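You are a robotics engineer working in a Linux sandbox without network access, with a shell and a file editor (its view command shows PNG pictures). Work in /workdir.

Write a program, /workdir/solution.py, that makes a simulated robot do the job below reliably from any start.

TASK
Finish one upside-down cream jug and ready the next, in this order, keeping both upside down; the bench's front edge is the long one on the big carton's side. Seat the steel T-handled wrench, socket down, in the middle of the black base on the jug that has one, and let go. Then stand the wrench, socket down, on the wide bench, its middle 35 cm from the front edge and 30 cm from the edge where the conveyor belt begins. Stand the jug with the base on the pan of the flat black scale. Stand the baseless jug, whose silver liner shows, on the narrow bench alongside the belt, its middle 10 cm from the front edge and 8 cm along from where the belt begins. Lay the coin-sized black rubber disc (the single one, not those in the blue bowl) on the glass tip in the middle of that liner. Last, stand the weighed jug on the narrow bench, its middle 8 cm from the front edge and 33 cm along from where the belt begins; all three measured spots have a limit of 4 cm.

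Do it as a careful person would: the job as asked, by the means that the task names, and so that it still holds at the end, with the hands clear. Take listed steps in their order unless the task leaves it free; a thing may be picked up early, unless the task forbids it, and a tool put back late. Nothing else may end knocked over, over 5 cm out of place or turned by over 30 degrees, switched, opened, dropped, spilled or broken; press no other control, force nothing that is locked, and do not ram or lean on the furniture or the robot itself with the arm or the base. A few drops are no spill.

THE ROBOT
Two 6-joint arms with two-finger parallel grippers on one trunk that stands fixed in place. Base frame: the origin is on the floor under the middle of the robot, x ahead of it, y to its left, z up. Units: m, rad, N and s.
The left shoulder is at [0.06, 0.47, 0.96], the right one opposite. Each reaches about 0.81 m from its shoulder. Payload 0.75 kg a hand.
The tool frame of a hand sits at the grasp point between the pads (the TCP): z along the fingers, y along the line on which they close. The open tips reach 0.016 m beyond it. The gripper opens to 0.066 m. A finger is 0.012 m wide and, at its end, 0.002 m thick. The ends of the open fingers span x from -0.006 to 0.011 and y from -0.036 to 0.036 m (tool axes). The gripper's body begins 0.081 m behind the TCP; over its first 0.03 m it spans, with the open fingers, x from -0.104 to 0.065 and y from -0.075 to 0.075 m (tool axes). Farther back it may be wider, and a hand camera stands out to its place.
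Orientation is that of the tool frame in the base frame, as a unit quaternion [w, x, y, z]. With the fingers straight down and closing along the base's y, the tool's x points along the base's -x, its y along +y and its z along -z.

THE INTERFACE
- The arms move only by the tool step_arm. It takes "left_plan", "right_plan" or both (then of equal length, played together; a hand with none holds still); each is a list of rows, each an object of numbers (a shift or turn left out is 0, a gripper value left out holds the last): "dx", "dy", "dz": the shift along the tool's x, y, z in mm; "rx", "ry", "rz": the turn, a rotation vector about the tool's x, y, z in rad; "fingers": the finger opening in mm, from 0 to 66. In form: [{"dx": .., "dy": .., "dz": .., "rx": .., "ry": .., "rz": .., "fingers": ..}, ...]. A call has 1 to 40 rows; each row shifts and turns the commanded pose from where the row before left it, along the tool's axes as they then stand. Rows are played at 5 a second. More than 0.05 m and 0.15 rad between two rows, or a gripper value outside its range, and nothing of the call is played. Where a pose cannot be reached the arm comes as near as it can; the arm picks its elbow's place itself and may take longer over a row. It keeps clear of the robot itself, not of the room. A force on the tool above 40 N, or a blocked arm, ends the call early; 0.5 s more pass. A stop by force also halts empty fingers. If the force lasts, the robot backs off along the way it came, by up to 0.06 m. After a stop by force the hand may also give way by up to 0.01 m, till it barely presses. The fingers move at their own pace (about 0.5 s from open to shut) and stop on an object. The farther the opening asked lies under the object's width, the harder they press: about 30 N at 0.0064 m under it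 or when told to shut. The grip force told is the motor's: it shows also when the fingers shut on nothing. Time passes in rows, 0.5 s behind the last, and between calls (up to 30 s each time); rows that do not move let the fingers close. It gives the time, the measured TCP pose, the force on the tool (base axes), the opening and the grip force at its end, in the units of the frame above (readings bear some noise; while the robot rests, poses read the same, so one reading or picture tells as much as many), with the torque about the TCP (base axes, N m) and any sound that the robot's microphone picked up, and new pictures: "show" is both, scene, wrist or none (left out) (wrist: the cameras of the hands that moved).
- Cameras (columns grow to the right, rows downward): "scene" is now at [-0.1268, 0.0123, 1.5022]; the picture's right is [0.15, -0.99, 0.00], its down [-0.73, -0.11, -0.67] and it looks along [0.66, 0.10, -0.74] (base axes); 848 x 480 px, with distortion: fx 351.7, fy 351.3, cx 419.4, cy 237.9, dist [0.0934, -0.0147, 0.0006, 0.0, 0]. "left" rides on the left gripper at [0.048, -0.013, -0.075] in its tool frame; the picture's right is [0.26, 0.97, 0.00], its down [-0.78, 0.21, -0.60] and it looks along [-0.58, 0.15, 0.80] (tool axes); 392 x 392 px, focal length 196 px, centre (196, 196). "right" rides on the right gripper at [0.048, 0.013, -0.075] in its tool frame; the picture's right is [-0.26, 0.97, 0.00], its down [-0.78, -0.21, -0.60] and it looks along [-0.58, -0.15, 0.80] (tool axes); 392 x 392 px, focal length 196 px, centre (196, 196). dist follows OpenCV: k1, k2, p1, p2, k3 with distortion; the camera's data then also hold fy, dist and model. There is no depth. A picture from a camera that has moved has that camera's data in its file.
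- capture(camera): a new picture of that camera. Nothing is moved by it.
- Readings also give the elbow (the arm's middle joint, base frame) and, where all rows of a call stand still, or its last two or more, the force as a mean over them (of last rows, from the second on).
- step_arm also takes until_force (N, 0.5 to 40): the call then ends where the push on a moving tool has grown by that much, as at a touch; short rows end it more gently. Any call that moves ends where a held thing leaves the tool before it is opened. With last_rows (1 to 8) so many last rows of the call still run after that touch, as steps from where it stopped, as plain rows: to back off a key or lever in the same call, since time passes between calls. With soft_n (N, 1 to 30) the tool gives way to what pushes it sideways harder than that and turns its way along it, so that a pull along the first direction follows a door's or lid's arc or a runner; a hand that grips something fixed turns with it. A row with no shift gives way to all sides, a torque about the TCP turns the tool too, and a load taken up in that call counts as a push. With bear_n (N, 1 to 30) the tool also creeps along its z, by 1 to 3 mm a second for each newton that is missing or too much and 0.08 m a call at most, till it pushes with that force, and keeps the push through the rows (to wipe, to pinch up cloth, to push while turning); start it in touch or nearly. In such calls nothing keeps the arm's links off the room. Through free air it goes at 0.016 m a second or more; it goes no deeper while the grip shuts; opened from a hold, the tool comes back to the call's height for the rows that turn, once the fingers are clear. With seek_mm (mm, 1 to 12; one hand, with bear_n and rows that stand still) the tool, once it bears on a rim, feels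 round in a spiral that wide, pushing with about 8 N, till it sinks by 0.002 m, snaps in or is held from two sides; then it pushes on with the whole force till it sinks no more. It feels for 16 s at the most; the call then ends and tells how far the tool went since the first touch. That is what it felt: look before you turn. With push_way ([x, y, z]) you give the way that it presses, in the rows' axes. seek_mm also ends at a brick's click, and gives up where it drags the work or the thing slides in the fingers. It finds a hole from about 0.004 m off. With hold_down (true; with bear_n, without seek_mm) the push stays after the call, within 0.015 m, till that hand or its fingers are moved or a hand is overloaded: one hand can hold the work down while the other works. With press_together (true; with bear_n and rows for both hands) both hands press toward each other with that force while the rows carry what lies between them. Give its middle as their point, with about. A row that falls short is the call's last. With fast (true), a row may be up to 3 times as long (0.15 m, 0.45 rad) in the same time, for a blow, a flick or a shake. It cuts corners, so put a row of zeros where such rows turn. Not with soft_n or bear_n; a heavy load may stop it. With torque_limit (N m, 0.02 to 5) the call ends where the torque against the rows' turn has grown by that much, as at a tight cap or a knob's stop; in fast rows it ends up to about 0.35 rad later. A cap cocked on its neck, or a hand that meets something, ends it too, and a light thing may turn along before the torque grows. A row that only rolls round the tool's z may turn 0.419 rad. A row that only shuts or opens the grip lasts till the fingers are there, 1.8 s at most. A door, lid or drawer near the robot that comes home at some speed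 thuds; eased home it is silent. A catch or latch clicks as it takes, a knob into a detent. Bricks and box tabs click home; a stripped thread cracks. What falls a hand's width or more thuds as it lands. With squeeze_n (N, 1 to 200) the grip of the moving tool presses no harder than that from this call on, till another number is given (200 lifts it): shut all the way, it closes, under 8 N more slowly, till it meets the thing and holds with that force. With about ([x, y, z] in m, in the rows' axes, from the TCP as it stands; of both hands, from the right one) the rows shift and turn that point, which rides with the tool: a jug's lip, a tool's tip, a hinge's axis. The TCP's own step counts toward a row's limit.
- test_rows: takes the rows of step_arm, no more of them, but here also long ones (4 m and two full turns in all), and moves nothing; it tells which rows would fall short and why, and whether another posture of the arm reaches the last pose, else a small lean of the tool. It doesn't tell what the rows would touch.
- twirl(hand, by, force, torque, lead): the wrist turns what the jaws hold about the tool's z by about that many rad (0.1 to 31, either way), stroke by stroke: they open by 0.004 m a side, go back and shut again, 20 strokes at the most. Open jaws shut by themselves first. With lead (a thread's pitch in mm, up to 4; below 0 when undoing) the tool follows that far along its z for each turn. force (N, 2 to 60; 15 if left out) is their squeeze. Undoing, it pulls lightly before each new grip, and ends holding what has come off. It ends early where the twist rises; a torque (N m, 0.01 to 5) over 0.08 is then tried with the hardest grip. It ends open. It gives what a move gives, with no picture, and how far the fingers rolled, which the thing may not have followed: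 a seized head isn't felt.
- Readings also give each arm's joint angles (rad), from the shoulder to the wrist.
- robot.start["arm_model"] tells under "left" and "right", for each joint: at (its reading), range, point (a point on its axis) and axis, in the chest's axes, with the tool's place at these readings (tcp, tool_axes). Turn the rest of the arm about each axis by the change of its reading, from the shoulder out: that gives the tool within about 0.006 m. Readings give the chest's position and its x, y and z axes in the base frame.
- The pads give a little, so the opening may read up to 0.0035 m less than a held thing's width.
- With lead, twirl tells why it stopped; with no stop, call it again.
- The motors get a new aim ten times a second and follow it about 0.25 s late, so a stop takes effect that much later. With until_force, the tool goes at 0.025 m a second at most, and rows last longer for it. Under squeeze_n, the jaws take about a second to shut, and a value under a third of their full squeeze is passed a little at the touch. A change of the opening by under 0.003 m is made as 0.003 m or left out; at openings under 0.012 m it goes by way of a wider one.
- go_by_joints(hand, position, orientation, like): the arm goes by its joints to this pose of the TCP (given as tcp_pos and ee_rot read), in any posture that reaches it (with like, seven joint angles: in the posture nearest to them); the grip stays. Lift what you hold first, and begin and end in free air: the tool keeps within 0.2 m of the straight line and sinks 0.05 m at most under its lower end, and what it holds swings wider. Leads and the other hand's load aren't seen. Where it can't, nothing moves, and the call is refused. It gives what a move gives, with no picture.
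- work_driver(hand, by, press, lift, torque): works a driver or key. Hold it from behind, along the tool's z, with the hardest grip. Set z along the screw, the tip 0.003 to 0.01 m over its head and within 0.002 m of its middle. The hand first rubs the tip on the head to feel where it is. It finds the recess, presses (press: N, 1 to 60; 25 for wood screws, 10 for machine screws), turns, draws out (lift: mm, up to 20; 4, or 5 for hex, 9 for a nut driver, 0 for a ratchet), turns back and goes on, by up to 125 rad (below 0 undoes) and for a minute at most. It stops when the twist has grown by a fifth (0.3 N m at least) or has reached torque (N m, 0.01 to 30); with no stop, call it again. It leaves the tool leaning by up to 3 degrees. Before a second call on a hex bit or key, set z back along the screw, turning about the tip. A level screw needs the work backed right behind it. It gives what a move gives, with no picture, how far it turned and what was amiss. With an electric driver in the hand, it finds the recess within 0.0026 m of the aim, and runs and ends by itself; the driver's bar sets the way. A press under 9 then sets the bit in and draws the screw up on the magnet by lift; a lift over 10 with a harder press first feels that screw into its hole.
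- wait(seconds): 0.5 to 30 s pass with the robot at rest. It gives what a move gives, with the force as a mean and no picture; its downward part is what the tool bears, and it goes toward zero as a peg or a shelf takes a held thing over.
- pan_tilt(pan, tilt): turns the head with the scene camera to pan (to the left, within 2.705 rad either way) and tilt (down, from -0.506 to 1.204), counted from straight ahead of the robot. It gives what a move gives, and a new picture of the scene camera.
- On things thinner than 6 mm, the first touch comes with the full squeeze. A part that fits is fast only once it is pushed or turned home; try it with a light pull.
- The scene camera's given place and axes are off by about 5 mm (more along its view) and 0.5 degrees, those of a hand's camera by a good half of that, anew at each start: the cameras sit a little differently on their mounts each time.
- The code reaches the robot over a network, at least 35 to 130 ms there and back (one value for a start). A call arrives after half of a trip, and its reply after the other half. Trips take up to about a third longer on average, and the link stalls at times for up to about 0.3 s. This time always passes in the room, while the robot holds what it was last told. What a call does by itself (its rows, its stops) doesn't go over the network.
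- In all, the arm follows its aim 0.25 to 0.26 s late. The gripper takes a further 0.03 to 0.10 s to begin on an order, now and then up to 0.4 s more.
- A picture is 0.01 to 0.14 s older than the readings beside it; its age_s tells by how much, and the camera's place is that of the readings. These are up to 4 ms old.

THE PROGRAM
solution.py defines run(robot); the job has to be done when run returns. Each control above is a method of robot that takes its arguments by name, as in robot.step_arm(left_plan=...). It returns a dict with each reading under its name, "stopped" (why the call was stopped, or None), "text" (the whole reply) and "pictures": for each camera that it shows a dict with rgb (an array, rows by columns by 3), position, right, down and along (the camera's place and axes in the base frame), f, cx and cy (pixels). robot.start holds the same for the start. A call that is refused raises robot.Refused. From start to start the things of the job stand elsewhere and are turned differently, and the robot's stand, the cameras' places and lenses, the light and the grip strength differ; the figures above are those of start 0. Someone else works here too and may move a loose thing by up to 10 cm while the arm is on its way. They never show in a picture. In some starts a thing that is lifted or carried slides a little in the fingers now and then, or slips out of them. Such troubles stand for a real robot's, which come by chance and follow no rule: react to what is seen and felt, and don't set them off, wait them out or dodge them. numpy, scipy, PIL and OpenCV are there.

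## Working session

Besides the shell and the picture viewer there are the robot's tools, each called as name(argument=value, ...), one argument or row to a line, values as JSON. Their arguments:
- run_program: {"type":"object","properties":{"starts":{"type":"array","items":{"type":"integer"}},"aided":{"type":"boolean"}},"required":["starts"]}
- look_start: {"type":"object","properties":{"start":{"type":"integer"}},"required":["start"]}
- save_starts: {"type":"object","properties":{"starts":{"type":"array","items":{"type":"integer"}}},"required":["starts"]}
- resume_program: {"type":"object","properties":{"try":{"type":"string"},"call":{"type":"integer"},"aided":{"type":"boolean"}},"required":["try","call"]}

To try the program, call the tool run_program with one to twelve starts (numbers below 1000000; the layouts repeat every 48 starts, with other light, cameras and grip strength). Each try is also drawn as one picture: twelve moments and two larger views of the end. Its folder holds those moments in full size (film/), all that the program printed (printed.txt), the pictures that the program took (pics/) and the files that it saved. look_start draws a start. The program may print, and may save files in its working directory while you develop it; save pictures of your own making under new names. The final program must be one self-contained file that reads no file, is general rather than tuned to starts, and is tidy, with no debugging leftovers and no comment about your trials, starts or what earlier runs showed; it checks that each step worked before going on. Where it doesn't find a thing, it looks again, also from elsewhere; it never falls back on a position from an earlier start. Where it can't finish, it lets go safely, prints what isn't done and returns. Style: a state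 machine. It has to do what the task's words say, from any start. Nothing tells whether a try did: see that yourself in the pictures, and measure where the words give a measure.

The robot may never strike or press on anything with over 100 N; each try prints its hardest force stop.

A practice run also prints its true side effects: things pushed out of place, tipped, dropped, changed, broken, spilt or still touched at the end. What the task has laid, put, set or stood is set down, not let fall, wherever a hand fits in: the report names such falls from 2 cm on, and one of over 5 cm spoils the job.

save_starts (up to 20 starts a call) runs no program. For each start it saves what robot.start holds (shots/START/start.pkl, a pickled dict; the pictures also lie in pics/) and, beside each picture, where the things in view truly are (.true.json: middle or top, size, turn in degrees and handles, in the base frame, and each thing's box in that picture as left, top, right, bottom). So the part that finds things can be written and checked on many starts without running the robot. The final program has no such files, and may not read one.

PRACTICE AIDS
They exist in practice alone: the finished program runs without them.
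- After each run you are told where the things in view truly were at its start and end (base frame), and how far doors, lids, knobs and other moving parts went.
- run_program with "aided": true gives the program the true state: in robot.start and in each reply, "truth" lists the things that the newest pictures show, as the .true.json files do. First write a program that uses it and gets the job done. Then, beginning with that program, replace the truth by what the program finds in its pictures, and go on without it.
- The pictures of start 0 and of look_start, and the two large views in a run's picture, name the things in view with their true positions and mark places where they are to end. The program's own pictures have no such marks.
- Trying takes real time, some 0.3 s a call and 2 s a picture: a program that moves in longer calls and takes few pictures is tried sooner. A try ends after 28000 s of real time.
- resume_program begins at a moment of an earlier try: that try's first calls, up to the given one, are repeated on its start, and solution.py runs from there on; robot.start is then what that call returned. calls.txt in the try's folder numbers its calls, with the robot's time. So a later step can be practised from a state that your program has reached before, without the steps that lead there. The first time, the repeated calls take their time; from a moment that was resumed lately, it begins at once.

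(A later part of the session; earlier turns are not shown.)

```bash
cd /workdir && cat src/p3*.py src/p4*.py
```

```text
# ---------------------------------------------------------------- the arms

SIDE = {"left": 1, "right": -1}
UPPER_ARM, UPPER_BEND, FOREARM, HAND = 0.30585, 0.196, 0.3, 0.1997
LIMITS = np.array([[-3.054, 3.054], [-1.815, 1.221], [0.035, 3.106], [-3.054, 3.054], [-1.832, 2.199], [-3.054, 3.054]])
WIDE_OPEN = 0.066
HIGH = 1.1                     # of the TCP, for travelling over the things


def rot_y(angle):
    c, s = np.cos(angle), np.sin(angle)
    return np.array([[c, 0, s], [0, 1, 0], [-s, 0, c]])


def rot_z(angle):
    c, s = np.cos(angle), np.sin(angle)
    return np.array([[c, -s, 0], [s, c, 0], [0, 0, 1]])


class Chain:
    """The kinematics of one arm."""

    def __init__(self, hand):
        self.shoulder = np.array([0.06, 0.47 * SIDE[hand], 0.96])
        self.mirror = np.where([1, 0, 0, 1, 0, 1], -SIDE[hand], 1.0)

    def links(self, q):
        """The elbow, the wrist and the tool's pose."""
        swivel, shoulder, elbow, roll, bend, spin = q * self.mirror
        elbow_at = self.shoulder + UPPER_ARM * (rot_z(swivel) @ rot_y(shoulder + UPPER_BEND))[:, 2]
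        forearm = rot_z(swivel) @ rot_y(shoulder + elbow)
        wrist_at = elbow_at + FOREARM * forearm[:, 2]
        R = forearm @ rot_z(roll) @ rot_y(bend) @ rot_z(spin)
        return elbow_at, wrist_at, Pose(wrist_at + HAND * R[:, 2], R)

    def forward(self, q):
        return self.links(q)[2]

    def stretch(self, q):
        return length(self.links(q)[1] - self.shoulder)

    def inverse(self, pose, near=None):
        """Joint angles with the elbow up, or None beyond reach; near picks the wrist's posture."""
        wrist = pose.p - HAND * pose.R[:, 2] - self.shoulder
        d = length(wrist)
        if not 0.12 < d < UPPER_ARM + FOREARM - 0.002:
            return None
        swivel, slope = bearing(wrist), np.arctan2(length(wrist[:2]), wrist[2])
        shoulder = slope - np.arccos((UPPER_ARM ** 2 + d * d - FOREARM ** 2) / (2 * UPPER_ARM * d)) - UPPER_BEND
        pitch = slope + np.arccos((FOREARM ** 2 + d * d - UPPER_ARM ** 2) / (2 * FOREARM * d))
        M = (rot_z(swivel) @ rot_y(pitch)).T @ pose.R
        roll, bend, spin = bearing(M[:, 2]), np.arccos(np.clip(M[2, 2], -1, 1)), np.arctan2(M[2, 1], -M[2, 0])
        ways = np.array([[swivel, shoulder, pitch - shoulder, roll, bend, spin],
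                         [swivel, shoulder, pitch - shoulder, wrap(roll + np.pi), -bend, wrap(spin + np.pi)]]) * self.mirror
        if near is None:
            return min(ways, key=lambda q: abs(q[3]))
        ways[:, 3::2] = near[3::2] + wrap(ways[:, 3::2] - near[3::2])
        return min(ways, key=lambda q: np.abs(q - near).sum())


def margin(q):
    return -1.0 if q is None else min((q - LIMITS[:, 0]).min(), (LIMITS[:, 1] - q).min())


def eased(duration):
    t = np.linspace(0, 1, int(duration * 7.5) + 3)[1:]
    return t * t * (3 - 2 * t)


class Link:
    """The robot and its latest readings."""

    def __init__(self, robot):
        self.robot = robot
        self.now = dict(robot.start)

    def call(self, name, **arguments):
        try:
            reply = getattr(self.robot, name)(**arguments)
        except self.robot.Refused as refusal:
            raise Refusal(f"{name} was refused: {refusal}") from refusal
        self.now.update(reply)
        return reply


class Arm(Chain):
    """Moves one arm so that the tool, not only its command, follows a path.

    Each joint trails its command by a dead band of friction. The band's middle is learnt from the
    readings, and the command leads the joint by half the band. The tool's true axes differ from the
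    read ones by a skew, which is learnt from how upright things look to the hand's camera."""

    BODY = np.vstack([grid([-0.028, 0.028], np.linspace(-0.075, 0.075, 7), [-0.081, -0.112]),
                      grid([-0.104, -0.065], [-0.022, 0.022], [-0.095, -0.125]),
                      grid([0.062], [-0.026, 0.026], [-0.065, -0.095]),
                      grid([-0.03, 0.03], [-0.025, 0.025], [-0.15, -0.2])])

    def __init__(self, link, hand):
        super().__init__(hand)
        self.link, self.hand = link, hand
        self.aim = self.read_pose()
        self.sag = np.zeros(6)
        self.skew = np.eye(3)
        self.mount = None
        self.offset = np.zeros(3)  # where this hand finds things, less where the head finds them
        self.load = None           # what it holds

    def read(self, name):
        return self.link.now[f"{self.hand}_{name}"]

    def read_pose(self):
        w, x, y, z = self.read("ee_rot")
        return Pose(np.array(self.read("tcp_pos"), float), Rotation.from_quat([x, y, z, w]).as_matrix())

    def joints(self):
        return np.delete(np.array(self.read("joint angles"), float), 2)

    def width(self):
        return self.read("gripper_width")

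    def tool(self, q=None):
        pose = self.read_pose() if q is None else self.forward(q)
        return Pose(pose.p, pose.R @ self.skew)

    def solve(self, tool, near=None):
        return self.inverse(Pose(tool.p, tool.R @ self.skew.T), near)

    def strain(self, tool):
        """How awkward a pose is: near a joint's limit, at full stretch or with a straight wrist."""
        q = self.solve(tool)
        if margin(q) < 0.06:
            return np.inf
        stretch = self.stretch(q)
        return (4 * max(0.3 - margin(q), 0) + 20 * max(stretch - 0.54, 0) + 200 * max(stretch - 0.585, 0)
                + 4 * max(0.35 - abs(q[4]), 0) * (0.5 + abs(q[3])) + 40 * max(0.2 - abs(q[4]), 0)
                + 0.3 * q[3] ** 2 + 0.05 * q[5] ** 2)

    def level(self, thing):
        """Corrects the skew by a thing that is known to be upright, and gives that thing's corrected pose."""
        tool = self.tool()
        skew = turn_of(self.read_pose().R.T @ turn(-thing.tilt()) @ tool.R)
        self.skew = turn(skew * min(1.0, 0.12 / max(length(skew), 1e-6)))
        return self.tool() @ tool.inverse() @ thing

    def body(self, q):
        """Points on the hand and the forearm."""
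        elbow, wrist, _ = self.links(q)
        forearm = np.linspace(elbow, wrist, 7) - 0.035 * UP
        return np.vstack([self.tool(q).put(self.BODY), forearm])

    def friction(self, q):
        """Middle and half width of each joint's dead band."""
        _, wrist, tool = self.links(q)
        reach = length(((tool.p + wrist) / 2 - self.shoulder)[:2])
        middle = self.sag + np.array([0, -0.0067 + 0.0295 * reach, 0, 0, 0, 0])
        if self.load and self.load.name != "disc":
            middle += length((tool.p - self.shoulder)[:2]) * np.array([0, 0.03, 0.006, 0, 0, 0])
        return middle, np.array([0.002, 0.002 + 0.039 * reach, 0.0055, 0.0025, 0.004, 0.003])

    def lag(self):
        q = self.joints()
        commanded = self.inverse(self.aim, q)
        return self.friction(q)[0] if commanded is None else np.clip(q - commanded, -0.08, 0.08)

    def send(self, poses, fingers=None, rest=0, **options):
        rows = []
        for pose in poses:
            step = self.aim.inverse() @ pose
            spin = turn_of(step.R)
            parts = int(max(length(step.p) / 0.045, length(spin) / 0.14)) + 1
            for k in range(parts):
                shift = turn(spin * k / parts).T @ step.p * 1000 / parts
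                rows.append(dict(zip(("dx", "dy", "dz", "rx", "ry", "rz"), np.r_[shift, spin / parts].tolist())))
            self.aim = pose
        rows += [{"dx": 0.0} for _ in range(rest)]
        if fingers is not None:
            rows[0]["fingers"] = float(fingers * 1000)
        for first in range(0, len(rows), 40):
            reply = self.link.call("step_arm", **{self.hand + "_plan": rows[first:first + 40]}, **options)
            if reply["stopped"]:
                self.aim = self.read_pose()
                raise Trouble(f"the {self.hand} arm was stopped: {reply['stopped']}")
            if "out of reach" in reply["text"]:
                self.aim = self.read_pose()
                self.by_joints(self.joints())
                raise Trouble(f"the {self.hand} arm fell short")
        return reply

    def by_joints(self, q):
        q = q - self.friction(q)[0]
        pose = self.forward(q)
        reply = self.link.call("go_by_joints", hand=self.hand, position=pose.p.tolist(), like=np.insert(q, 2, 0.0).tolist(),
                               orientation=np.roll(Rotation.from_matrix(pose.R).as_quat(), 1).tolist())
        self.aim = self.read_pose() if reply["stopped"] else pose
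        if reply["stopped"]:
            raise Trouble(f"the {self.hand} arm was stopped: {reply['stopped']}")

    def follow(self, path, **options):
        """Plays a list of joint angles, one a row."""
        before, lag = self.joints(), self.lag()
        q, way, poses = before, np.zeros(6), []
        for goal in path:
            moving = np.abs(goal - q) > 0.0015
            way, q = np.where(moving, np.sign(goal - q), way), np.where(moving, goal, q)
            middle, half = self.friction(goal)
            lag = np.where(way == 0, lag, middle - way * half)
            poses.append(self.forward(goal - lag))
        reply = self.send(poses, **options)
        lag, (middle, half) = self.lag(), self.friction(path[-1])
        slid = (self.joints() - before) * way > 0.004
        self.sag += 0.7 * (np.where(slid, lag + way * half, np.clip(middle, lag - half, lag + half)) - middle)
        return reply

    def swing(self, path, **options):
        """Follows a path in free air. Rows cannot take the wrist through its straight posture; the joints can."""
        for bent, part in groupby(range(len(path)), lambda k: abs(path[k][4]) > 0.17):
            part = list(part)
            if not bent:
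                with suppress(Refusal):
                    self.by_joints(path[min(part[-1] + 1, len(path) - 1)])
                    continue
            self.follow([path[k] for k in part], **options)

    def straight(self, q, tools, speed):
        """Joint angles from q along straight lines through the tool poses, or None."""
        poses = [self.tool(q), *tools]
        legs = [(a, b.p - a.p, turn_of(a.R.T @ b.R)) for a, b in zip(poses, poses[1:])]
        ends = np.cumsum([max(length(shift), length(spin) / 5, 1e-4) / speed for _, shift, spin in legs])
        path = []
        for s in np.interp(eased(ends[-1]) * ends[-1], np.r_[0, ends], np.arange(len(legs) + 1)):
            k = min(int(s), len(legs) - 1)
            start, shift, spin = legs[k]
            before, q = q, self.solve(Pose(start.p + shift * (s - k), start.R @ turn(spin * (s - k))), q)
            if margin(q) < 0.01 or np.abs(q - before).max() > 0.5:
                return None
            path.append(q)
        return path

    def swung(self, q, goal, speed):
        """Joint angles from q to the goal's, each joint going evenly."""
        duration = np.max(np.abs(goal - q) * [0.5, 0.5, 0.4, 0.2, 0.25, 0.2]) / speed
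        return [q + (goal - q) * s for s in eased(duration)]

    def move(self, *tools, speed=0.12, **options):
        path = self.straight(self.joints(), tools, speed)
        if path is None:
            raise Trouble(f"the {self.hand} arm cannot reach {np.round(tools[-1].p, 2)}")
        return self.follow(path, **options)

    def settle(self, tool, within):
        for _ in range(4):
            miss = self.tool().inverse() @ tool
            if length(miss.p) < within and length(turn_of(miss.R)) < 10 * within:
                break
            self.move(tool, speed=0.04)

    def touch_down(self, press, most):
        """Sinks in small steps till the tool stays behind its command by press more than it did in the air."""
        start, least = self.aim.p[2], np.inf
        self.move(self.tool().shifted(-0.003 * UP), speed=0.02)
        while start - self.aim.p[2] < most + press + 0.03:
            behind = self.read_pose().p[2] - self.aim.p[2]
            least = min(least, behind)
            if behind - least > press or self.read("wrist_force")[2] > 18:
                return True
            self.send([self.aim.shifted(-0.003 * UP)])
        return False

    def grip(self, opening, force=200):
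        self.send([], fingers=opening, rest=6, squeeze_n=force)
        return self.width()

    def picture(self):
        return self.send([], rest=1, show="wrist")["pictures"].get(self.hand) or \
            self.link.call("capture", camera=self.hand)["pictures"][self.hand]

    def look(self):
        picture, tool = self.picture(), self.tool()
        return View(picture, tool @ self.mount).without((Fingers(self.width()), tool))


# ---------------------------------------------------------------- ways of holding the things

class Hold(NamedTuple):
    tool: Pose       # in the thing's frame
    opening: float   # of the fingers on the way in and out
    widths: tuple    # least and most that they may read when shut on it
    cost: float
    force: float = 200.0


class Load(NamedTuple):
    name: str
    hold: Hold
    pose: Pose       # in the tool's frame
    origin: Pose     # where it was taken


def backed(tool, distance):
    return tool.shifted(-distance * tool.R[:, 2])


def pinch(point, yaw, lean):
    """Fingers down with the middle of their tips at the point."""
    tool = fingers_down(point, yaw, lean)
    return tool.shifted(-tool.R @ [0.004, 0.0, 0.016])


def wrench_holds():
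    """On the rod: from above at its middle, or from the side next to the socket."""
    for yaw in (0.0, np.pi):
        for lean in (0.25, 0.35, 0.5):
            tool = fingers_down(Wrench.ROD_HEIGHT * UP, yaw, lean)
            yield Hold(tool.shifted(-tool.R @ [0.002, 0.0, -0.005]), 0.03, (0.004, 0.012), 2 * abs(lean - 0.35))
        for side, slant, lean in grid([1, -1], np.linspace(-0.45, 0.45, 7), [1.0, 1.1, 1.2]):
            rod, z = heading(yaw), fingers_down(np.zeros(3), yaw + side * np.pi / 2 + slant, lean).R[:, 2]
            y = unit(np.cross(rod, z))
            tool = Pose(0.055 * rod + Wrench.ROD_HEIGHT * UP + 0.003 * z, np.column_stack([np.cross(y, z), y, z]))
            yield Hold(tool, 0.04, (0.004, 0.012), 2 + 2 * abs(slant) + 6 * (1.2 - lean))


def rim_holds(radius, depth, azimuths, opening, widths):
    """Across a ring or a wall, the fingers leaning along it."""
    for azimuth, side, lean in grid(azimuths, [1, -1], [0.0, 0.15, 0.3, 0.45, 0.6]):
        tool = pinch(radius * heading(azimuth) + depth * UP, azimuth + side * np.pi / 2, lean)
        yield Hold(tool, opening, widths, 10 * (lean - 0.1) ** 2)


def disc_holds():
    """Lightly by its knob, for the rubber gives."""
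    for yaw, lean in grid(np.arange(24) * np.pi / 12, [0.0, 0.1, 0.2, 0.3, 0.45, 0.6, 0.75]):
        yield Hold(pinch(0.004 * UP, yaw, lean), 0.042, (0.005, 0.031), 4 * lean ** 2, 5.0)


HOLDS = {
    "wrench": list(wrench_holds()),
    "based": list(rim_holds(0.048, BasedJug.SEAT + 0.003, [np.pi / 4 + k * np.pi / 2 + d for k in range(4)
                                                             for d in (-0.3, 0.0, 0.3)], 0.044, (0.017, 0.027))),
    "baseless": list(rim_holds(0.074, Jug.top - 0.03, np.arange(1, 16) * np.pi / 8, 0.036, (0.0012, 0.008))),
    "disc": list(disc_holds()),
}
```

```bash
cd /workdir && cat src/p5*.py
```

```text
# ---------------------------------------------------------------- looking and handling

SHAPES = {"based": BasedJug(), "baseless": BaselessJug(), "stack": Stack(), "wrench": Wrench(), "disc": Disc(),
          "scale": Scale()}
BENCH_HEIGHT = 0.72
GAZES = [(0.0, 0.8), (0.25, 0.7), (-0.25, 0.9)]
LOOKOUTS = [("right", 0.22, -0.3), ("right", 0.2, -0.12), ("right", 0.2, -0.48), ("left", 0.25, 0.1), ("left", 0.3, 0.32)]
HEAD_SPREAD = [0.02, 0.02, 0.015, 0.005, 0.005, 0.1]
HAND_SPREAD = [0.02, 0.02, 0.015, 0.04, 0.04, 0.06]
CLOSE_SPREAD = [0.006, 0.006, 0.004, 0.006, 0.006, 0.01]


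class Cell:
    """The robot at the bench: where the things are, and how they are found, taken and set down.

    Poses are kept as the head's camera finds them; each arm adds its own offset."""

    def __init__(self, robot):
        self.link = Link(robot)
        self.arms = {hand: Arm(self.link, hand) for hand in SIDE}
        self.bench = None
        self.things = {}
        self.failed_holds = []

    # ---- the head's camera

    def head_views(self):
        """Pictures from one gaze after another, each brought in line with the bench."""
        for pan, tilt in GAZES:
            view = View(self.link.call("pan_tilt", pan=pan, tilt=tilt)["pictures"]["scene"])
            near, extent = (self.bench, (0.03, 0.03, 0)) if self.bench else (upright((0.33, 0, BENCH_HEIGHT)), (0.2, 0.32, 0))
            seen = find(view, Bench(), near, extent, [0.02, 0.02, 0.0005, 0.002, 0.002, 0.05])
            if seen:
                self.bench = self.bench or upright(seen.pose.p, seen.pose.yaw())
                view.pose = self.bench @ upright(seen.pose.p, seen.pose.yaw()).inverse() @ view.pose
                yield view

    def unblocked(self, view, name, pose, offset=0.0):
        """The view less the things that stand nearer to its camera than the named one would at the pose."""
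        def distance(key, at):
            return length(at.put(SHAPES[key].top * UP) - view.pose.p)

        others = {key: at.shifted(offset) for key, at in self.things.items() if key != name}
        return view.without(*[(SHAPES[key], at) for key, at in others.items()
                              if SHAPES[key].top > 0.05 and distance(key, at) < distance(name, pose)])

    def spot_in(self, view, name, near, extent, swing):
        """A sighting in the head's picture, slid along the line of sight to the height of near."""
        shape = SHAPES[name]
        seen = find(self.unblocked(view, name, near), shape, near, (*extent, 0), HEAD_SPREAD, swing, 5 if extent[0] > 0.1 else 2)
        if not seen or seen.share < 0.55:
            return None
        middle, eye = seen.pose.put(shape.top / 2 * UP), view.pose.p
        middle = eye + (middle - eye) * (near.p[2] + shape.top / 2 - eye[2]) / (middle[2] - eye[2])
        return seen._replace(pose=upright(middle - shape.top / 2 * UP, seen.pose.yaw()))

    def spot(self, view, name):
        """Looks where the thing was left, and then all over the bench."""
        places = [(self.things[name], (0.03, 0.03), 0.2)] if name in self.things else []
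        if name == "wrench" and "based" in self.things:
            places.append((self.things["based"].shifted(BasedJug.SEAT * UP), (0.02, 0.02), np.pi))
        if name == "based" and "scale" in self.things:
            places.append((self.pan(), (0.04, 0.04), np.pi))
        places.append((self.bench @ upright((0.24, 0.0, 0.0)), (0.24, 0.48 if name == "disc" else 0.56), np.pi))
        for place in places:
            seen = self.spot_in(view, name, *place)
            if seen:
                self.things[name] = seen.pose
                return True
        return False

    def survey(self, *needed):
        """Finds the tall things and the needed ones anew; what the head misses, the hands look for."""
        self.park()
        missing = [name for name in SHAPES if name in needed or SHAPES[name].top > 0.05]
        for view in self.head_views():
            missing = [name for name in missing if not self.spot(view, name)]
            if not set(missing) & set(needed):
                return
        if not self.bench:
            raise Trouble("the bench is not in sight")
        for name in set(missing) & set(needed):
            self.hunt(name)

    def pan(self):
        return self.things["scale"] @ upright(Scale.middle + Scale.top * UP)

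    # ---- the hands' cameras

    def calibrate(self, arm):
        """Measures the camera's mount against the fingers, which are held up before the wall for it."""
        pictures = []
        for yaw, lean in ((0.0, 1.05), (-0.3, 0.9), (0.3, 1.2), (-0.6, 1.1)):
            self.travel(arm, fingers_down((0.38, 0.5 * SIDE[arm.hand], 1.2), yaw * SIDE[arm.hand], lean), WIDE_OPEN)
            pictures.append(arm.picture())
            if len(pictures) > 1:
                arm.mount = measure_mount(pictures[-2:], arm.read_pose().inverse() @ camera_of(pictures[-1]), arm.width())
                if arm.mount:
                    return
        raise Trouble(f"the {arm.hand} camera does not show the fingers")

    def vantage(self, arm, tool, point, distance):
        """A pose like the tool's from which the point shows above the fingers."""
        for lean, d in grid([0.0, 0.15, 0.3], distance * np.array([1, 0.85, 0.7])):
            toward = unit(np.cross(tool.R[:, 2], (point - arm.shoulder) * [1, 1, 0]))
            R = turn(lean * toward) @ tool.R
            pose = Pose(point - R @ (arm.mount.p + d * np.array([-0.17, 0.0, 1.0])), R)
            if arm.strain(pose) < 4 and self.room(arm, arm.solve(pose)) > 0.015:
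                return pose
        return backed(tool, 0.09)

    def hunt(self, name):
        """Looks for a thing from above, from one place after another."""
        for hand, *place in LOOKOUTS:
            arm = self.arms[hand]
            near = (self.bench @ upright((*place, 0.0))).shifted(arm.offset)
            self.park(but=arm)
            self.travel(arm, self.vantage(arm, fingers_down(near.p + 0.3 * UP, -0.3 * SIDE[hand], 0.15), near.p, 0.46), WIDE_OPEN)
            view = self.unblocked(arm.look(), name, near, arm.offset)
            seen = find(view, SHAPES[name], near, (0.15, 0.15, 0), HAND_SPREAD, np.pi, 5)
            if seen and seen.share > 0.55:
                pose = arm.level(seen.pose)
                self.things[name] = upright((*(pose.p - arm.offset)[:2], BENCH_HEIGHT), pose.yaw())
                return
        raise Trouble(f"the {name} is not to be found")

    def measure(self, arm, name, near, extent, view=None):
        """The pose of a thing as the hand finds it, up to extent from near. From afar, it levels the hand."""
        shape, view = SHAPES[name], self.unblocked(view or arm.look(), name, near, arm.offset)
        if arm.load:
            view = view.without((SHAPES[arm.load.name], arm.tool() @ arm.load.pose))
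        far, leaning = extent > 0.02, length(near.tilt()) > 0.01
        spread = np.array(HAND_SPREAD if far else CLOSE_SPREAD)
        if not isinstance(shape, Jug):
            spread[3:] = np.maximum(spread[3:], [0.04, 0.04, 0.05])
        seen = find(view, shape, near, (extent, extent, min(extent, 0.01)), spread, 0.12 * far, 3 if far else 1)
        if not seen:
            raise Trouble(f"the {name} is not where it was")
        if leaning:
            return seen.pose
        if far and name != "disc":
            return arm.level(seen.pose)
        return seen.pose.turned(-seen.pose.tilt(), seen.pose.put(shape.top * UP))

    def check_load(self, arm, view=None):
        """Makes sure that the hand still holds its load, and measures how that sits in the fingers."""
        name, (least, most) = arm.load.name, arm.load.hold.widths
        if not least <= arm.width() <= most:
            raise Trouble(f"the {name} has slipped from the fingers")
        if name != "disc":
            seen = find_held(view or arm.look(), SHAPES[name], arm.tool(), arm.tool() @ arm.load.pose)
            if seen.share > 0.55 and seen.count >= 15:
                arm.load = arm.load._replace(pose=arm.tool().inverse() @ seen.pose)

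    # ---- getting about

    def clearance(self, points, but=()):
        rooms = [SHAPES[name].room(pose.local(points)).min() for name, pose in self.things.items() if name not in but]
        return min([*rooms, points[:, 2].min() - BENCH_HEIGHT + 0.01])

    def room(self, arm, q, but=()):
        """The least distance of the arm, its fingers and its load from the things and the bench."""
        tool = arm.tool(q)
        tips = tool.put(grid([0.004], [-0.04, 0.0, 0.04], [0.016, -0.03]))
        if arm.load:
            tips = np.vstack([tips, (tool @ arm.load.pose).put(SHAPES[arm.load.name].skin())])
            but = (*but, arm.load.name)
        return self.clearance(np.vstack([arm.body(q), tips]) - arm.offset, but)

    def raised(self, arm, q, height, least):
        """Joint angles with the tool lifted to a height, and drawn in by least or as far as the reach needs."""
        tool = arm.tool(q)
        inward = unit((arm.shoulder - tool.p) * [1, 1, 0])
        for d in np.arange(least, 0.21, 0.03) if height > tool.p[2] else ():
            high = arm.solve(tool.shifted((height - tool.p[2]) * UP + d * inward), q)
            if margin(high) > 0.06 and arm.stretch(high) < 0.585:
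                return high
        return q

    def travel(self, arm, goal, fingers=None, then=None):
        """Goes to a pose in free air, over the things if they are in the way, in a posture that suits the next."""
        start, end, routes = arm.joints(), arm.solve(goal, arm.solve(then or goal)), []
        if margin(end) < 0.01:
            raise Trouble(f"the {arm.hand} arm cannot reach {np.round(goal.p, 2)}")
        low = max(arm.tool().p[2], goal.p[2]) + 0.03
        heights = [(0, 0), (0, low), (low, low), (0, HIGH), (HIGH, 0), (HIGH, HIGH), (HIGH + 0.08, HIGH + 0.08)]
        for (out, home), inward in product(heights, (0.0, 0.06, 0.12)):
            stops = [start, self.raised(arm, start, out, inward), self.raised(arm, end, home, inward), end]
            path = [start] + [q for a, b in zip(stops, stops[1:]) if a is not b
                              for q in arm.swung(a, b, 0.16 if arm.load else 0.25)]
            rooms, places = np.array([self.room(arm, q) for q in path]), np.array([arm.tool(q).p for q in path])
            from_ends = [rooms[k] - 0.004 + 0.15 * length(places - places[k]) for k in (0, -1)]
            routes.append(((np.minimum(np.minimum(*from_ends), 0.035) - rooms).max(), len(routes), path[1:]))
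            if routes[-1][0] <= 0:
                break
        lack, _, path = min(routes)
        if lack > 0.02:
            raise Trouble(f"the {arm.hand} arm has no free way")
        arm.swing(path, fingers=fingers)

    def park(self, but=None):
        for arm in self.arms.values():
            rest = fingers_down((0.28, 0.52 * SIDE[arm.hand], 1.15), 0.0, 0.1)
            if arm is not but and length(arm.tool().p - rest.p) > 0.04:
                self.travel(arm, rest, WIDE_OPEN)

    # ---- taking and setting down

    def choose(self, name, goals, holds=None):
        """The arm, hold and goal that suit best, or None. The goals come as (pose, cost)."""
        pose, options = self.things[name], []
        for arm in self.arms.values():
            failed = [hold.tool for *who, hold in self.failed_holds if who == [arm, name]]
            for hold in holds or HOLDS[name]:
                tool = pose.shifted(arm.offset) @ hold.tool
                cost = hold.cost + arm.strain(tool) + sum(length(turn_of(other.R.T @ hold.tool.R)) < 0.3 for other in failed)
                if cost < 12:
                    cost += 0.3 * arm.strain(backed(tool, 0.07)) + 0.3 * arm.strain(tool.shifted(0.04 * UP))
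                if cost < 12:
                    cost += self.crowding(arm, tool, name)
                    options.append((cost, arm, hold))
        best, choice = 25.0, None
        for cost, arm, hold in sorted(options, key=lambda option: option[0]):
            for goal, extra in goals:
                if cost + extra < best:
                    tool = goal.shifted(arm.offset) @ hold.tool
                    total = cost + extra + arm.strain(tool) + 0.3 * arm.strain(tool.shifted(0.04 * UP))
                    if total < best:
                        total += 0.3 * arm.strain(backed(tool, 0.06)) + self.crowding(arm, tool, name)
                    if total < best:
                        best, choice = total, (arm, hold, goal)
        return choice

    def crowding(self, arm, tool, name):
        room = self.clearance(arm.body(arm.solve(tool)) - arm.offset, (name,))
        return np.inf if room < 0.006 else 100 * max(0.035 - room, 0)

    def take(self, arm, name, hold):
        shape, pose = SHAPES[name], self.things[name].shifted(arm.offset)
        self.failed_holds.append((arm, name, hold))
        self.park(but=arm)
        distance = 0.27 if isinstance(shape, Jug) else 0.22
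        self.travel(arm, self.vantage(arm, pose @ hold.tool, pose.put(shape.top * UP), distance), WIDE_OPEN)
        pose = self.measure(arm, name, pose, 0.04)
        arm.offset = pose.p - self.things[name].p
        self.travel(arm, backed(pose @ hold.tool, 0.06), then=pose @ hold.tool)
        pose = self.measure(arm, name, pose, 0.012)
        arm.offset = pose.p - self.things[name].p
        arm.move(backed(pose @ hold.tool, 0.04), fingers=hold.opening)
        arm.settle(backed(pose @ hold.tool, 0.04), 0.003)
        arm.move(backed(pose @ hold.tool, 0.008), speed=0.05)
        for _ in range(2 * (name == "disc")):
            pose = self.measure(arm, name, pose, 0.008)
            arm.settle(pose @ hold.tool, 0.001)
        arm.settle(pose @ hold.tool, 0.002)
        held = arm.tool().inverse() @ pose
        width = arm.grip(0.0, hold.force)
        if not hold.widths[0] <= width <= hold.widths[1]:
            raise Trouble(f"the fingers did not shut on the {name} as they should")
        arm.load = Load(name, hold, held.shifted((hold.tool.inverse().p - held.p) * LEFT), pose)

    def holding(self, arm, pose):
        """The tool's pose that puts the load at the given one."""
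        return pose @ arm.load.pose.inverse()

    def lift(self, arm, height):
        origin = arm.load.origin
        arm.move(arm.tool().shifted(height * UP), speed=0.05)
        self.check_load(arm)
        arm.move(self.holding(arm, upright(origin.p + height * UP, origin.yaw())), speed=0.05)

    def glide(self, arm, goal, height):
        """Carries the load upright and in a straight line, at the given level of its foot."""
        start = arm.tool() @ arm.load.pose
        yaw, by = start.yaw(), wrap(goal.yaw() - start.yaw())
        way = [upright((*(start.p + (goal.p - start.p) * s)[:2], height), yaw + by * s) for s in np.linspace(0, 1, 6)[1:]]
        arm.move(*[self.holding(arm, pose) for pose in way], speed=0.08)

    def set_down(self, arm, goal):
        for height in (0.02, 0.012):
            self.check_load(arm)
            arm.move(self.holding(arm, goal.shifted(height * UP)), speed=0.04)
        if arm.load.name == "disc":
            arm.settle(self.holding(arm, goal.shifted(0.003 * UP)), 0.002)
        elif not arm.touch_down(0.008 if SHAPES[arm.load.name].top > 0.1 else 0.005, 0.04):
            raise Trouble(f"nothing is under the {arm.load.name}")
        self.release(arm, self.level_under(goal.p[2] - arm.offset[2]))

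    @staticmethod
    def level_under(height):
        return min(BENCH_HEIGHT + np.array([0, Scale.top, BasedJug.SEAT]), key=lambda level: abs(level - height))

    def release(self, arm, level):
        """Opens the fingers and draws them back the way they came; the load now stands at the given level."""
        load, tool = arm.load, arm.tool()
        pose = tool @ load.pose
        arm.grip(load.hold.opening)
        arm.load = None
        self.things[load.name] = upright((*(pose.p - arm.offset)[:2], level), pose.yaw())
        arm.move(backed(tool, 0.02), speed=0.04)
        arm.move(backed(tool, 0.06))
        self.failed_holds.clear()
```

```bash
cd /workdir && cat src/p6*.py; cat build.sh; cat dev/stub.py
```

```text
# ---------------------------------------------------------------- the job

SPOTS = {"wrench": (0.35, 0.30), "baseless": (0.10, -0.08), "based": (0.08, -0.33)}
SPOT_LIMIT, HEAD_ERROR = 0.04, 0.008
RELAY_SPOTS = grid([0.07, 0.15, 0.23], np.linspace(-0.33, 0.15, 7))
MOST_TRIES = 12


class Job(Cell):
    """Each state looks whether its step is done. If so it names the next state, else it acts and looks again."""

    STEPS = {
        "prepare": "getting ready",
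        "seat_wrench": "seating the wrench in the base",
        "stand_wrench": "standing the wrench on the wide bench",
        "weigh_jug": "standing the jug with the base on the scale",
        "stand_baseless": "standing the baseless jug on the narrow bench",
        "lay_disc": "laying the disc on the glass tip",
        "stand_weighed": "standing the weighed jug on the narrow bench",
        "look_over": "making sure that all still stands",
    }

    def run(self):
        state, tries = "prepare", dict.fromkeys(self.STEPS, 0)
        while state in self.STEPS and tries[state] < MOST_TRIES:
            tries[state] += 1
            try:
                state = getattr(self, state)()
            except Trouble as trouble:
                print(f"Trouble while {self.STEPS[state]}: {trouble}.")
                self.let_go()
        if state == "done":
            print("The job is done.")
        else:
            self.let_go()
            print("Not done: " + "; ".join(list(self.STEPS.values())[list(self.STEPS).index(state):]) + ".")

    # ---- the states

    def prepare(self):
        for arm in self.arms.values():
            if not arm.mount:
                self.calibrate(arm)
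        return "seat_wrench"

    def seat_wrench(self):
        self.survey("based", *([] if self.leans("wrench") else ["wrench"]))
        jug, wrench = self.things["based"], self.things["wrench"]
        seats = [jug @ upright(BasedJug.SEAT * UP, np.pi / 4 + k * np.pi / 2) for k in range(4)]
        goals = [(seat, 0.3 * abs(wrap(seat.yaw() - wrench.yaw())) + self.onward_strain(seat)) for seat in seats]
        arm, seat = self.fetch("wrench", goals, 0.03)
        seat = jug.inverse() @ seat
        jug = self.insert(arm, seat)
        return "stand_wrench" if self.is_seated(arm, "wrench", "based", jug, seat) else "seat_wrench"

    def stand_wrench(self):
        self.survey("wrench")
        if self.stands_on("wrench", self.spot_of("wrench")):
            return "weigh_jug"
        self.carry(*self.fetch("wrench", self.goals("wrench", self.spot_of("wrench")), 0.035))
        return "stand_wrench"

    def weigh_jug(self):
        self.survey("based", "scale")
        if self.stands_on("based", self.pan()):
            return "stand_baseless"
        self.carry(*self.fetch("based", self.goals("based", self.pan(), [self.spot_of("baseless").p]), 0.04))
        return "weigh_jug"

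    def stand_baseless(self):
        self.survey("baseless")
        if self.stands_on("baseless", self.spot_of("baseless")):
            return "lay_disc"
        later = [self.spot_of("based").p, self.spot_of("based").p + 0.07 * LEFT]
        self.carry(*self.fetch("baseless", self.goals("baseless", self.spot_of("baseless"), later), 0.022))
        return "stand_baseless"

    def lay_disc(self):
        self.survey("baseless", *([] if self.leans("disc") else ["disc"]))
        jug = self.things["baseless"]
        seats = [(upright(jug.put(BaselessJug.SEAT * UP), yaw), 0.2 * abs(yaw)) for yaw in np.arange(-12, 12) * np.pi / 12]
        arm, seat = self.fetch("disc", seats, 0.03, [hold for hold in HOLDS["disc"] if hold.cost < 0.5])
        seat = jug.inverse() @ seat
        jug = self.lay(arm, seat)
        return "stand_weighed" if self.is_seated(arm, "disc", "baseless", jug, seat) else "lay_disc"

    def stand_weighed(self):
        self.survey("based")
        if self.stands_on("based", self.spot_of("based")):
            return "look_over"
        self.carry(*self.fetch("based", self.goals("based", self.spot_of("based")), 0.02))
        return "stand_weighed"

    def look_over(self):
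        self.survey(*SPOTS)
        for name, state in zip(SPOTS, ("stand_wrench", "stand_baseless", "stand_weighed")):
            if not self.stands_on(name, self.spot_of(name), slack=HEAD_ERROR):
                return state
        return "done"

    # ---- where things belong

    def spot_of(self, name):
        return self.bench @ upright((*SPOTS[name], 0.0))

    def leans(self, name):
        return name in self.things and length(self.things[name].tilt()) > 0.01

    def middle_of(self, name, place):
        """The point of a thing that belongs over the place: on the pan, that is the jug's axis."""
        return SHAPES[name].middle if place.p[2] < BENCH_HEIGHT + 0.005 else np.zeros(3)

    def stands_on(self, name, place, slack=0.0):
        miss = self.things[name].put(self.middle_of(name, place)) - place.p
        return length(miss[:2]) < SPOT_LIMIT - HEAD_ERROR - length(SHAPES[name].middle) + slack and abs(miss[2]) < 0.05

    def goals(self, name, place, later=()):
        """The poses that put a thing on a place, with their costs in turning, crowding and blocking later places."""
        shape, start, goals = SHAPES[name], self.things[name], []
        is_jug = isinstance(shape, Jug)
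        for by in np.linspace(-1.8, 1.8, 19) if is_jug else np.arange(-12, 12) * np.pi / 12:
            goal = upright(place.p, start.yaw() + by) @ upright(-self.middle_of(name, place))
            way = [upright(start.p + (goal.p - start.p) * s + 0.045 * UP, start.yaw() + by * s) for s in (0.25, 0.5, 0.75)]
            room = min(self.clearance(pose.put(shape.skin()), (name,)) for pose in way * is_jug + [goal.shifted(0.045 * UP)])
            blocking = sum(max(0.13 - length((goal.put(0.13 * AHEAD) - point)[:2]), 0) for point in later)
            if room > 0.002:
                goals.append((goal, (0.6 if is_jug else 0.1) * abs(by) + 150 * max(0.025 - room, 0) + 20 * blocking))
        return goals

    def onward_strain(self, seat):
        """How hard it would be for the left hand to take the wrench from this seat."""
        return min(6.0, *(self.arms["left"].strain(seat @ hold.tool) + hold.cost for hold in HOLDS["wrench"]))

    # ---- moving them

    def fetch(self, name, goals, height, holds=None):
        """Takes and lifts a thing so that it can go to one of the goals; gives the arm and that goal."""
        choice = self.choose(name, goals, holds)
        if not choice:
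            self.relay(name)
            raise Trouble(f"the {name} had to be set down elsewhere for a better hold")
        arm, hold, goal = choice
        self.take(arm, name, hold)
        self.lift(arm, height)
        return arm, goal

    def relay(self, name):
        """Moves a thing to free bench, from where it may be taken more handily."""
        goals = []
        for spot in RELAY_SPOTS:
            place = self.bench @ upright((*spot, 0.0))
            room = self.clearance(place.p + np.outer([0.2], UP), (name,))
            flat = self.clearance(place.put(SHAPES[name].skin()) + 0.005 * UP, (name,))
            if flat > 0.012 and length(place.p - self.things[name].p) > 0.05:
                goals += [(goal, cost + 60 * max(0.12 - room, 0) + 4 * abs(spot[1])) for goal, cost in self.goals(name, place)]
        choice = self.choose(name, goals)
        if not choice:
            raise Trouble(f"no hand can take the {name} where it has to go")
        arm, hold, goal = choice
        self.take(arm, name, hold)
        self.lift(arm, 0.03)
        self.carry(arm, goal)

    def carry(self, arm, goal):
        """Takes the load to its goal and sets it down: a jug low over the bench, the others over what is in the way."""
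        goal = goal.shifted(arm.offset)
        if isinstance(SHAPES[arm.load.name], Jug):
            self.glide(arm, goal, max(goal.p[2], arm.load.origin.p[2]) + 0.02)
        else:
            self.travel(arm, self.holding(arm, goal.shifted(0.04 * UP)), then=self.holding(arm, goal))
        self.set_down(arm, goal)

    def compare(self, arm, under, jug, seat):
        """Measures the jug and the load in one picture; gives the jug's pose and the load's in the seat's frame."""
        view = arm.look()
        self.check_load(arm, view)
        jug = self.measure(arm, under, jug, 0.004, view)
        return jug, (jug @ seat).inverse() @ arm.tool() @ arm.load.pose

    def steer(self, arm, under, jug, seat, height):
        """Brings the load to a height over its seat on a jug, by the camera; gives the jug's pose."""
        for _ in range(6):
            arm.move(self.holding(arm, jug @ seat @ upright(height * UP)), speed=0.04)
            jug, miss = self.compare(arm, under, jug, seat)
            if length(miss.p[:2]) < 0.001 and abs(miss.p[2] - height) < 0.003 and length(turn_of(miss.R)) < 0.025:
                break
        return jug

    def insert(self, arm, seat):
        """Steers the held wrench into the base, whose seat is given in the jug's frame, and lets it go."""
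        jug = self.things["based"].shifted(arm.offset)
        over = self.holding(arm, jug @ seat @ upright(0.045 * UP))
        self.travel(arm, over.shifted(over.R @ [-0.012, 0.05 * SIDE[arm.hand], 0.0]), then=over)
        view = arm.look()
        self.check_load(arm, view)
        jug = self.measure(arm, "based", jug, 0.04, view)
        arm.move(self.holding(arm, jug @ seat @ upright(0.03 * UP)), speed=0.06)
        for attempt in range(8):
            aim = seat @ upright(0.0008 * np.sqrt(attempt) * heading(2.4 * attempt))
            jug = self.steer(arm, "based", jug, aim, BasedJug.LIP + 0.006)
            arm.move(self.holding(arm, jug @ aim @ upright(0.002 * UP)), speed=0.015)
            jug, miss = self.compare(arm, "based", jug, seat)
            if miss.p[2] + Wrench.OUTER * length(miss.tilt()) < BasedJug.LIP - 0.004:
                arm.touch_down(0.004, 0.012)
                self.release(arm, BENCH_HEIGHT + BasedJug.SEAT)
                return jug
            arm.move(arm.tool().shifted(0.01 * UP), speed=0.03)
        raise Trouble("the wrench does not go into the base")

    def lay(self, arm, seat):
        """Steers the held disc onto the glass tip, whose seat is given in the jug's frame, and lets it go."""
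        jug = self.things["baseless"].shifted(arm.offset)
        tool = self.holding(arm, jug @ seat)
        self.travel(arm, self.vantage(arm, tool, jug.put(Jug.top * UP), 0.25), then=tool)
        jug = self.measure(arm, "baseless", jug, 0.04)
        arm.move(self.holding(arm, jug @ seat @ upright(0.045 * UP)), speed=0.08)
        jug = self.measure(arm, "baseless", jug, 0.012)
        jug = self.steer(arm, "baseless", jug, seat, BaselessJug.LIP + 0.007)
        arm.settle(self.holding(arm, jug @ seat @ upright(BaselessJug.LIP * UP)), 0.0008)
        arm.move(self.holding(arm, jug @ seat @ upright(0.002 * UP)), speed=0.015)
        self.compare(arm, "baseless", jug, seat)
        self.release(arm, BENCH_HEIGHT + BaselessJug.SEAT)
        return jug

    def is_seated(self, arm, name, under, jug, seat):
        """Looks how a thing that was let go lies on its jug. If it leans, its pose is kept for taking it again."""
        shape = SHAPES[name]
        for back in (0, 1):
            if back:
                self.travel(arm, self.vantage(arm, fingers_down(jug.p, bearing(-arm.tool().R[:, 0]), 0.0), (jug @ seat).p, 0.2), WIDE_OPEN)
            view = arm.look()
            jug = self.measure(arm, under, jug, 0.012, view)
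            seen = find_resting(view, shape, jug @ seat)
            miss = (jug @ seat).inverse() @ seen.pose
            print('  seated', name, seen.share, seen.count, miss.p * 1000, np.degrees(turn_of(miss.R)))
        seated = length(miss.p[:2]) < 0.003 and length(miss.tilt()) < (0.06 if name == "wrench" else 0.2)
        self.things[name] = self.things[under] @ seat @ (upright(np.zeros(3)) if seated else miss)
        return seated

    def let_go(self):
        """Puts back what a hand still holds, and frees the hands."""
        for arm in self.arms.values():
            try:
                if arm.load and arm.load.hold.widths[0] <= arm.width():
                    self.check_load(arm)
                    origin = arm.load.origin
                    self.carry(arm, upright(origin.p - arm.offset, origin.yaw()))
            except Trouble as trouble:
                print(f"Trouble while putting back: {trouble}.")
            try:
                if arm.load or arm.tool().p[2] < HIGH:
                    arm.grip(max(arm.width(), 0.044))
                    arm.load = None
                    arm.move(backed(arm.tool(), 0.05), speed=0.06)
            except Trouble as trouble:
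                print(f"Trouble while letting go: {trouble}.")


def run(robot):
    Job(robot).run()
#!/bin/bash
cd /workdir && cat src/p*.py > dev/job.py
import sys, os, time, traceback
sys.path.insert(0,'/workdir/dev')
import importlib, job, rec, draw
import numpy as np, cv2
from job import *
def instrument(R):
    np.set_printoptions(linewidth=200,suppress=True,precision=1)
    os.makedirs('ov',exist_ok=True)
    NAMES={'BasedJug':'based vacuum jug','BaselessJug':'baseless vacuum jug','Wrench':'socket wrench','Disc':'rubber tip guard'}
    depth=[0]; cnt=[0]; STATE=[""]
    def log(tag,view,shape,seen,near):
        n=type(shape).__name__; hand=view.rgb.shape[1]<500
        print(f'  #{R.n} {tag} {"H" if hand else "S"} {n}', 'NONE near' if not seen else f'{seen.share:.2f}/{seen.count}',(seen.pose if seen else near).p*1000,'' if not seen else f'yaw {np.degrees(seen.pose.yaw()):.1f} tilt {np.degrees(seen.pose.tilt()[:2])} d {(seen.pose.put(shape.top*UP)-near.put(shape.top*UP))*1000}')
        if hand and n!='Fingers':
            R.note('see',n=R.n,how=tag,shape=n,cam=tuple(view.pose),free=np.packbits(view.free),near=tuple(near),seen=seen and (tuple(seen.pose),seen.share,seen.count),state=STATE[0])
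        if n!='Bench' or not seen:
            cnt[0]+=1; cv2.imwrite(f'ov/{R.n:03d}_{cnt[0]:03d}_{n}.jpg',draw.overlay(view,[(shape,seen.pose if seen else near)],2))
    f0,fit0=job.find,job.fit
    def find(view,shape,near,*a,**k):
        depth[0]+=1; s=f0(view,shape,near,*a,**k); depth[0]-=1; log('find',view,shape,s,near); return s
    def fit(view,shape,pose,*a,**k):
        s=fit0(view,shape,pose,*a,**k)
        if not depth[0] and len(k.get('reaches',()))!=8: log('fit',view,shape,s,pose)
        return s
    fh0=job.find_held
    def find_held(view,shape,tool,last):
        depth[0]+=1; s=fh0(view,shape,tool,last); depth[0]-=1; log('held',view,shape,s,last); return s
    fr0=job.find_resting
    def find_resting(view,shape,seat):
        depth[0]+=1; s=fr0(view,shape,seat); depth[0]-=1; log('rest',view,shape,s,seat); return s
    job.find,job.fit,job.find_held,job.find_resting=find,fit,find_held,find_resting
    def axis(t): return upright(t['centre'],np.radians(t['yaw'])).put(np.array([-.025,0,-.121]))
    def true_miss(name,under):
        try:
            a=rec.thing(R.truth,NAMES[type(SHAPES[name]).__name__]); b=rec.thing(R.truth,NAMES[type(SHAPES[under]).__name__])
            d=np.array(a['centre'])-axis(b); d[2]=a['centre'][2]-a['size'][2]/2-b['foot_top_z'][0]-SHAPES[under].SEAT
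            return f"true {d*1000} t{a['tilt']} dyaw {wrap(a['yaw']-b['yaw']-45,90)}"
        except Exception as e: return 'true ?'

    def truth(only=None):
        out=[]
        for t in R.truth or []:
            if t['name'] in (NAMES.values() if only is None else [NAMES[type(SHAPES[only]).__name__]]) and 'centre' in t and t['centre'][0]<.8: out.append(f"{t['name'][:8]} {np.array(t['centre'])*1000} y{t['yaw']:.0f} t{t['tilt']} z{t['foot_top_z'][0]}")
        return '; '.join(out)
    def trace(cls,name,show=None):
        f=getattr(cls,name)
        def g(self,*a,**k):
            t=time.process_time(); n=R.n
            if show is None: STATE[0]=name; print(f'#{R.n} {name} t={R.last.get("clock")}',truth() if name in Job.STEPS else '')
            r=f(self,*a,**k)
            if show: print(f'  #{n}-{R.n} {name}',show(self,a,r),f'cpu {time.process_time()-t:.1f}')
            return r
        setattr(cls,name,g)
    for s in list(Job.STEPS)+['let_go']: trace(Job,s)
    def choice(s,a,r):
        if not r: return None
        arm,h,g=r; T=s.things[a[0]]@h.tool
        return f'{arm.hand} z {T.R[:,2].round(2).tolist()} p {T.p*1000} q {np.degrees(arm.solve(T))} dyaw {np.degrees(wrap(g.yaw()-s.things[a[0]].yaw())):.0f} q {np.degrees(arm.solve(g@h.tool))}'
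    trace(Cell,'choose',choice)
    trace(Job,'compare',lambda s,a,r:f'est {(r[0]@a[3]).R@r[1].p*1000} {np.degrees(turn_of(r[1].R))} '+true_miss(a[0].load.name,a[1]))
    trace(Job,'is_seated',lambda s,a,r:f'{r} '+true_miss(a[1],a[2]))
    trace(Cell,'take',lambda s,a,r:f'w {a[0].width()*1000:.1f} off {a[0].offset*1000} skew {np.degrees(turn_of(a[0].skew))} held-nominal {(a[2].tool@a[0].load.pose).put(a[2].tool.p)*1000-a[2].tool.p*1000}')
    trace(Cell,'check_load',lambda s,a,r:f'w {a[0].width()*1000:.1f} '+truth(a[0].load.name))
    trace(Arm,'touch_down',lambda s,a,r:f'{r} lag {(s.read_pose().p-s.aim.p)*1000} F {s.read("wrist_force")}')
    trace(Arm,'by_joints',lambda s,a,r:f'{np.degrees(a[0])} {np.degrees(s.joints())} t {R.last["clock"]}')
    trace(Cell,'calibrate',lambda s,a,r:a[0].mount.p*1000)
def run(robot):
    sys.stdout=open('out.txt','w',buffering=1)
    import shutil; shutil.copy('/workdir/dev/job.py','job.py')
    R=rec.Rec(robot); instrument(R)
    try: job.run(R)
    except Exception: traceback.print_exc(file=sys.stdout)
    print('calls',R.n,'clock',R.last.get('clock'))
    sys.stdout=sys.__stdout__
    print(''.join(l for l in open('out.txt') if l[0] not in ' #')[-700:])
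```

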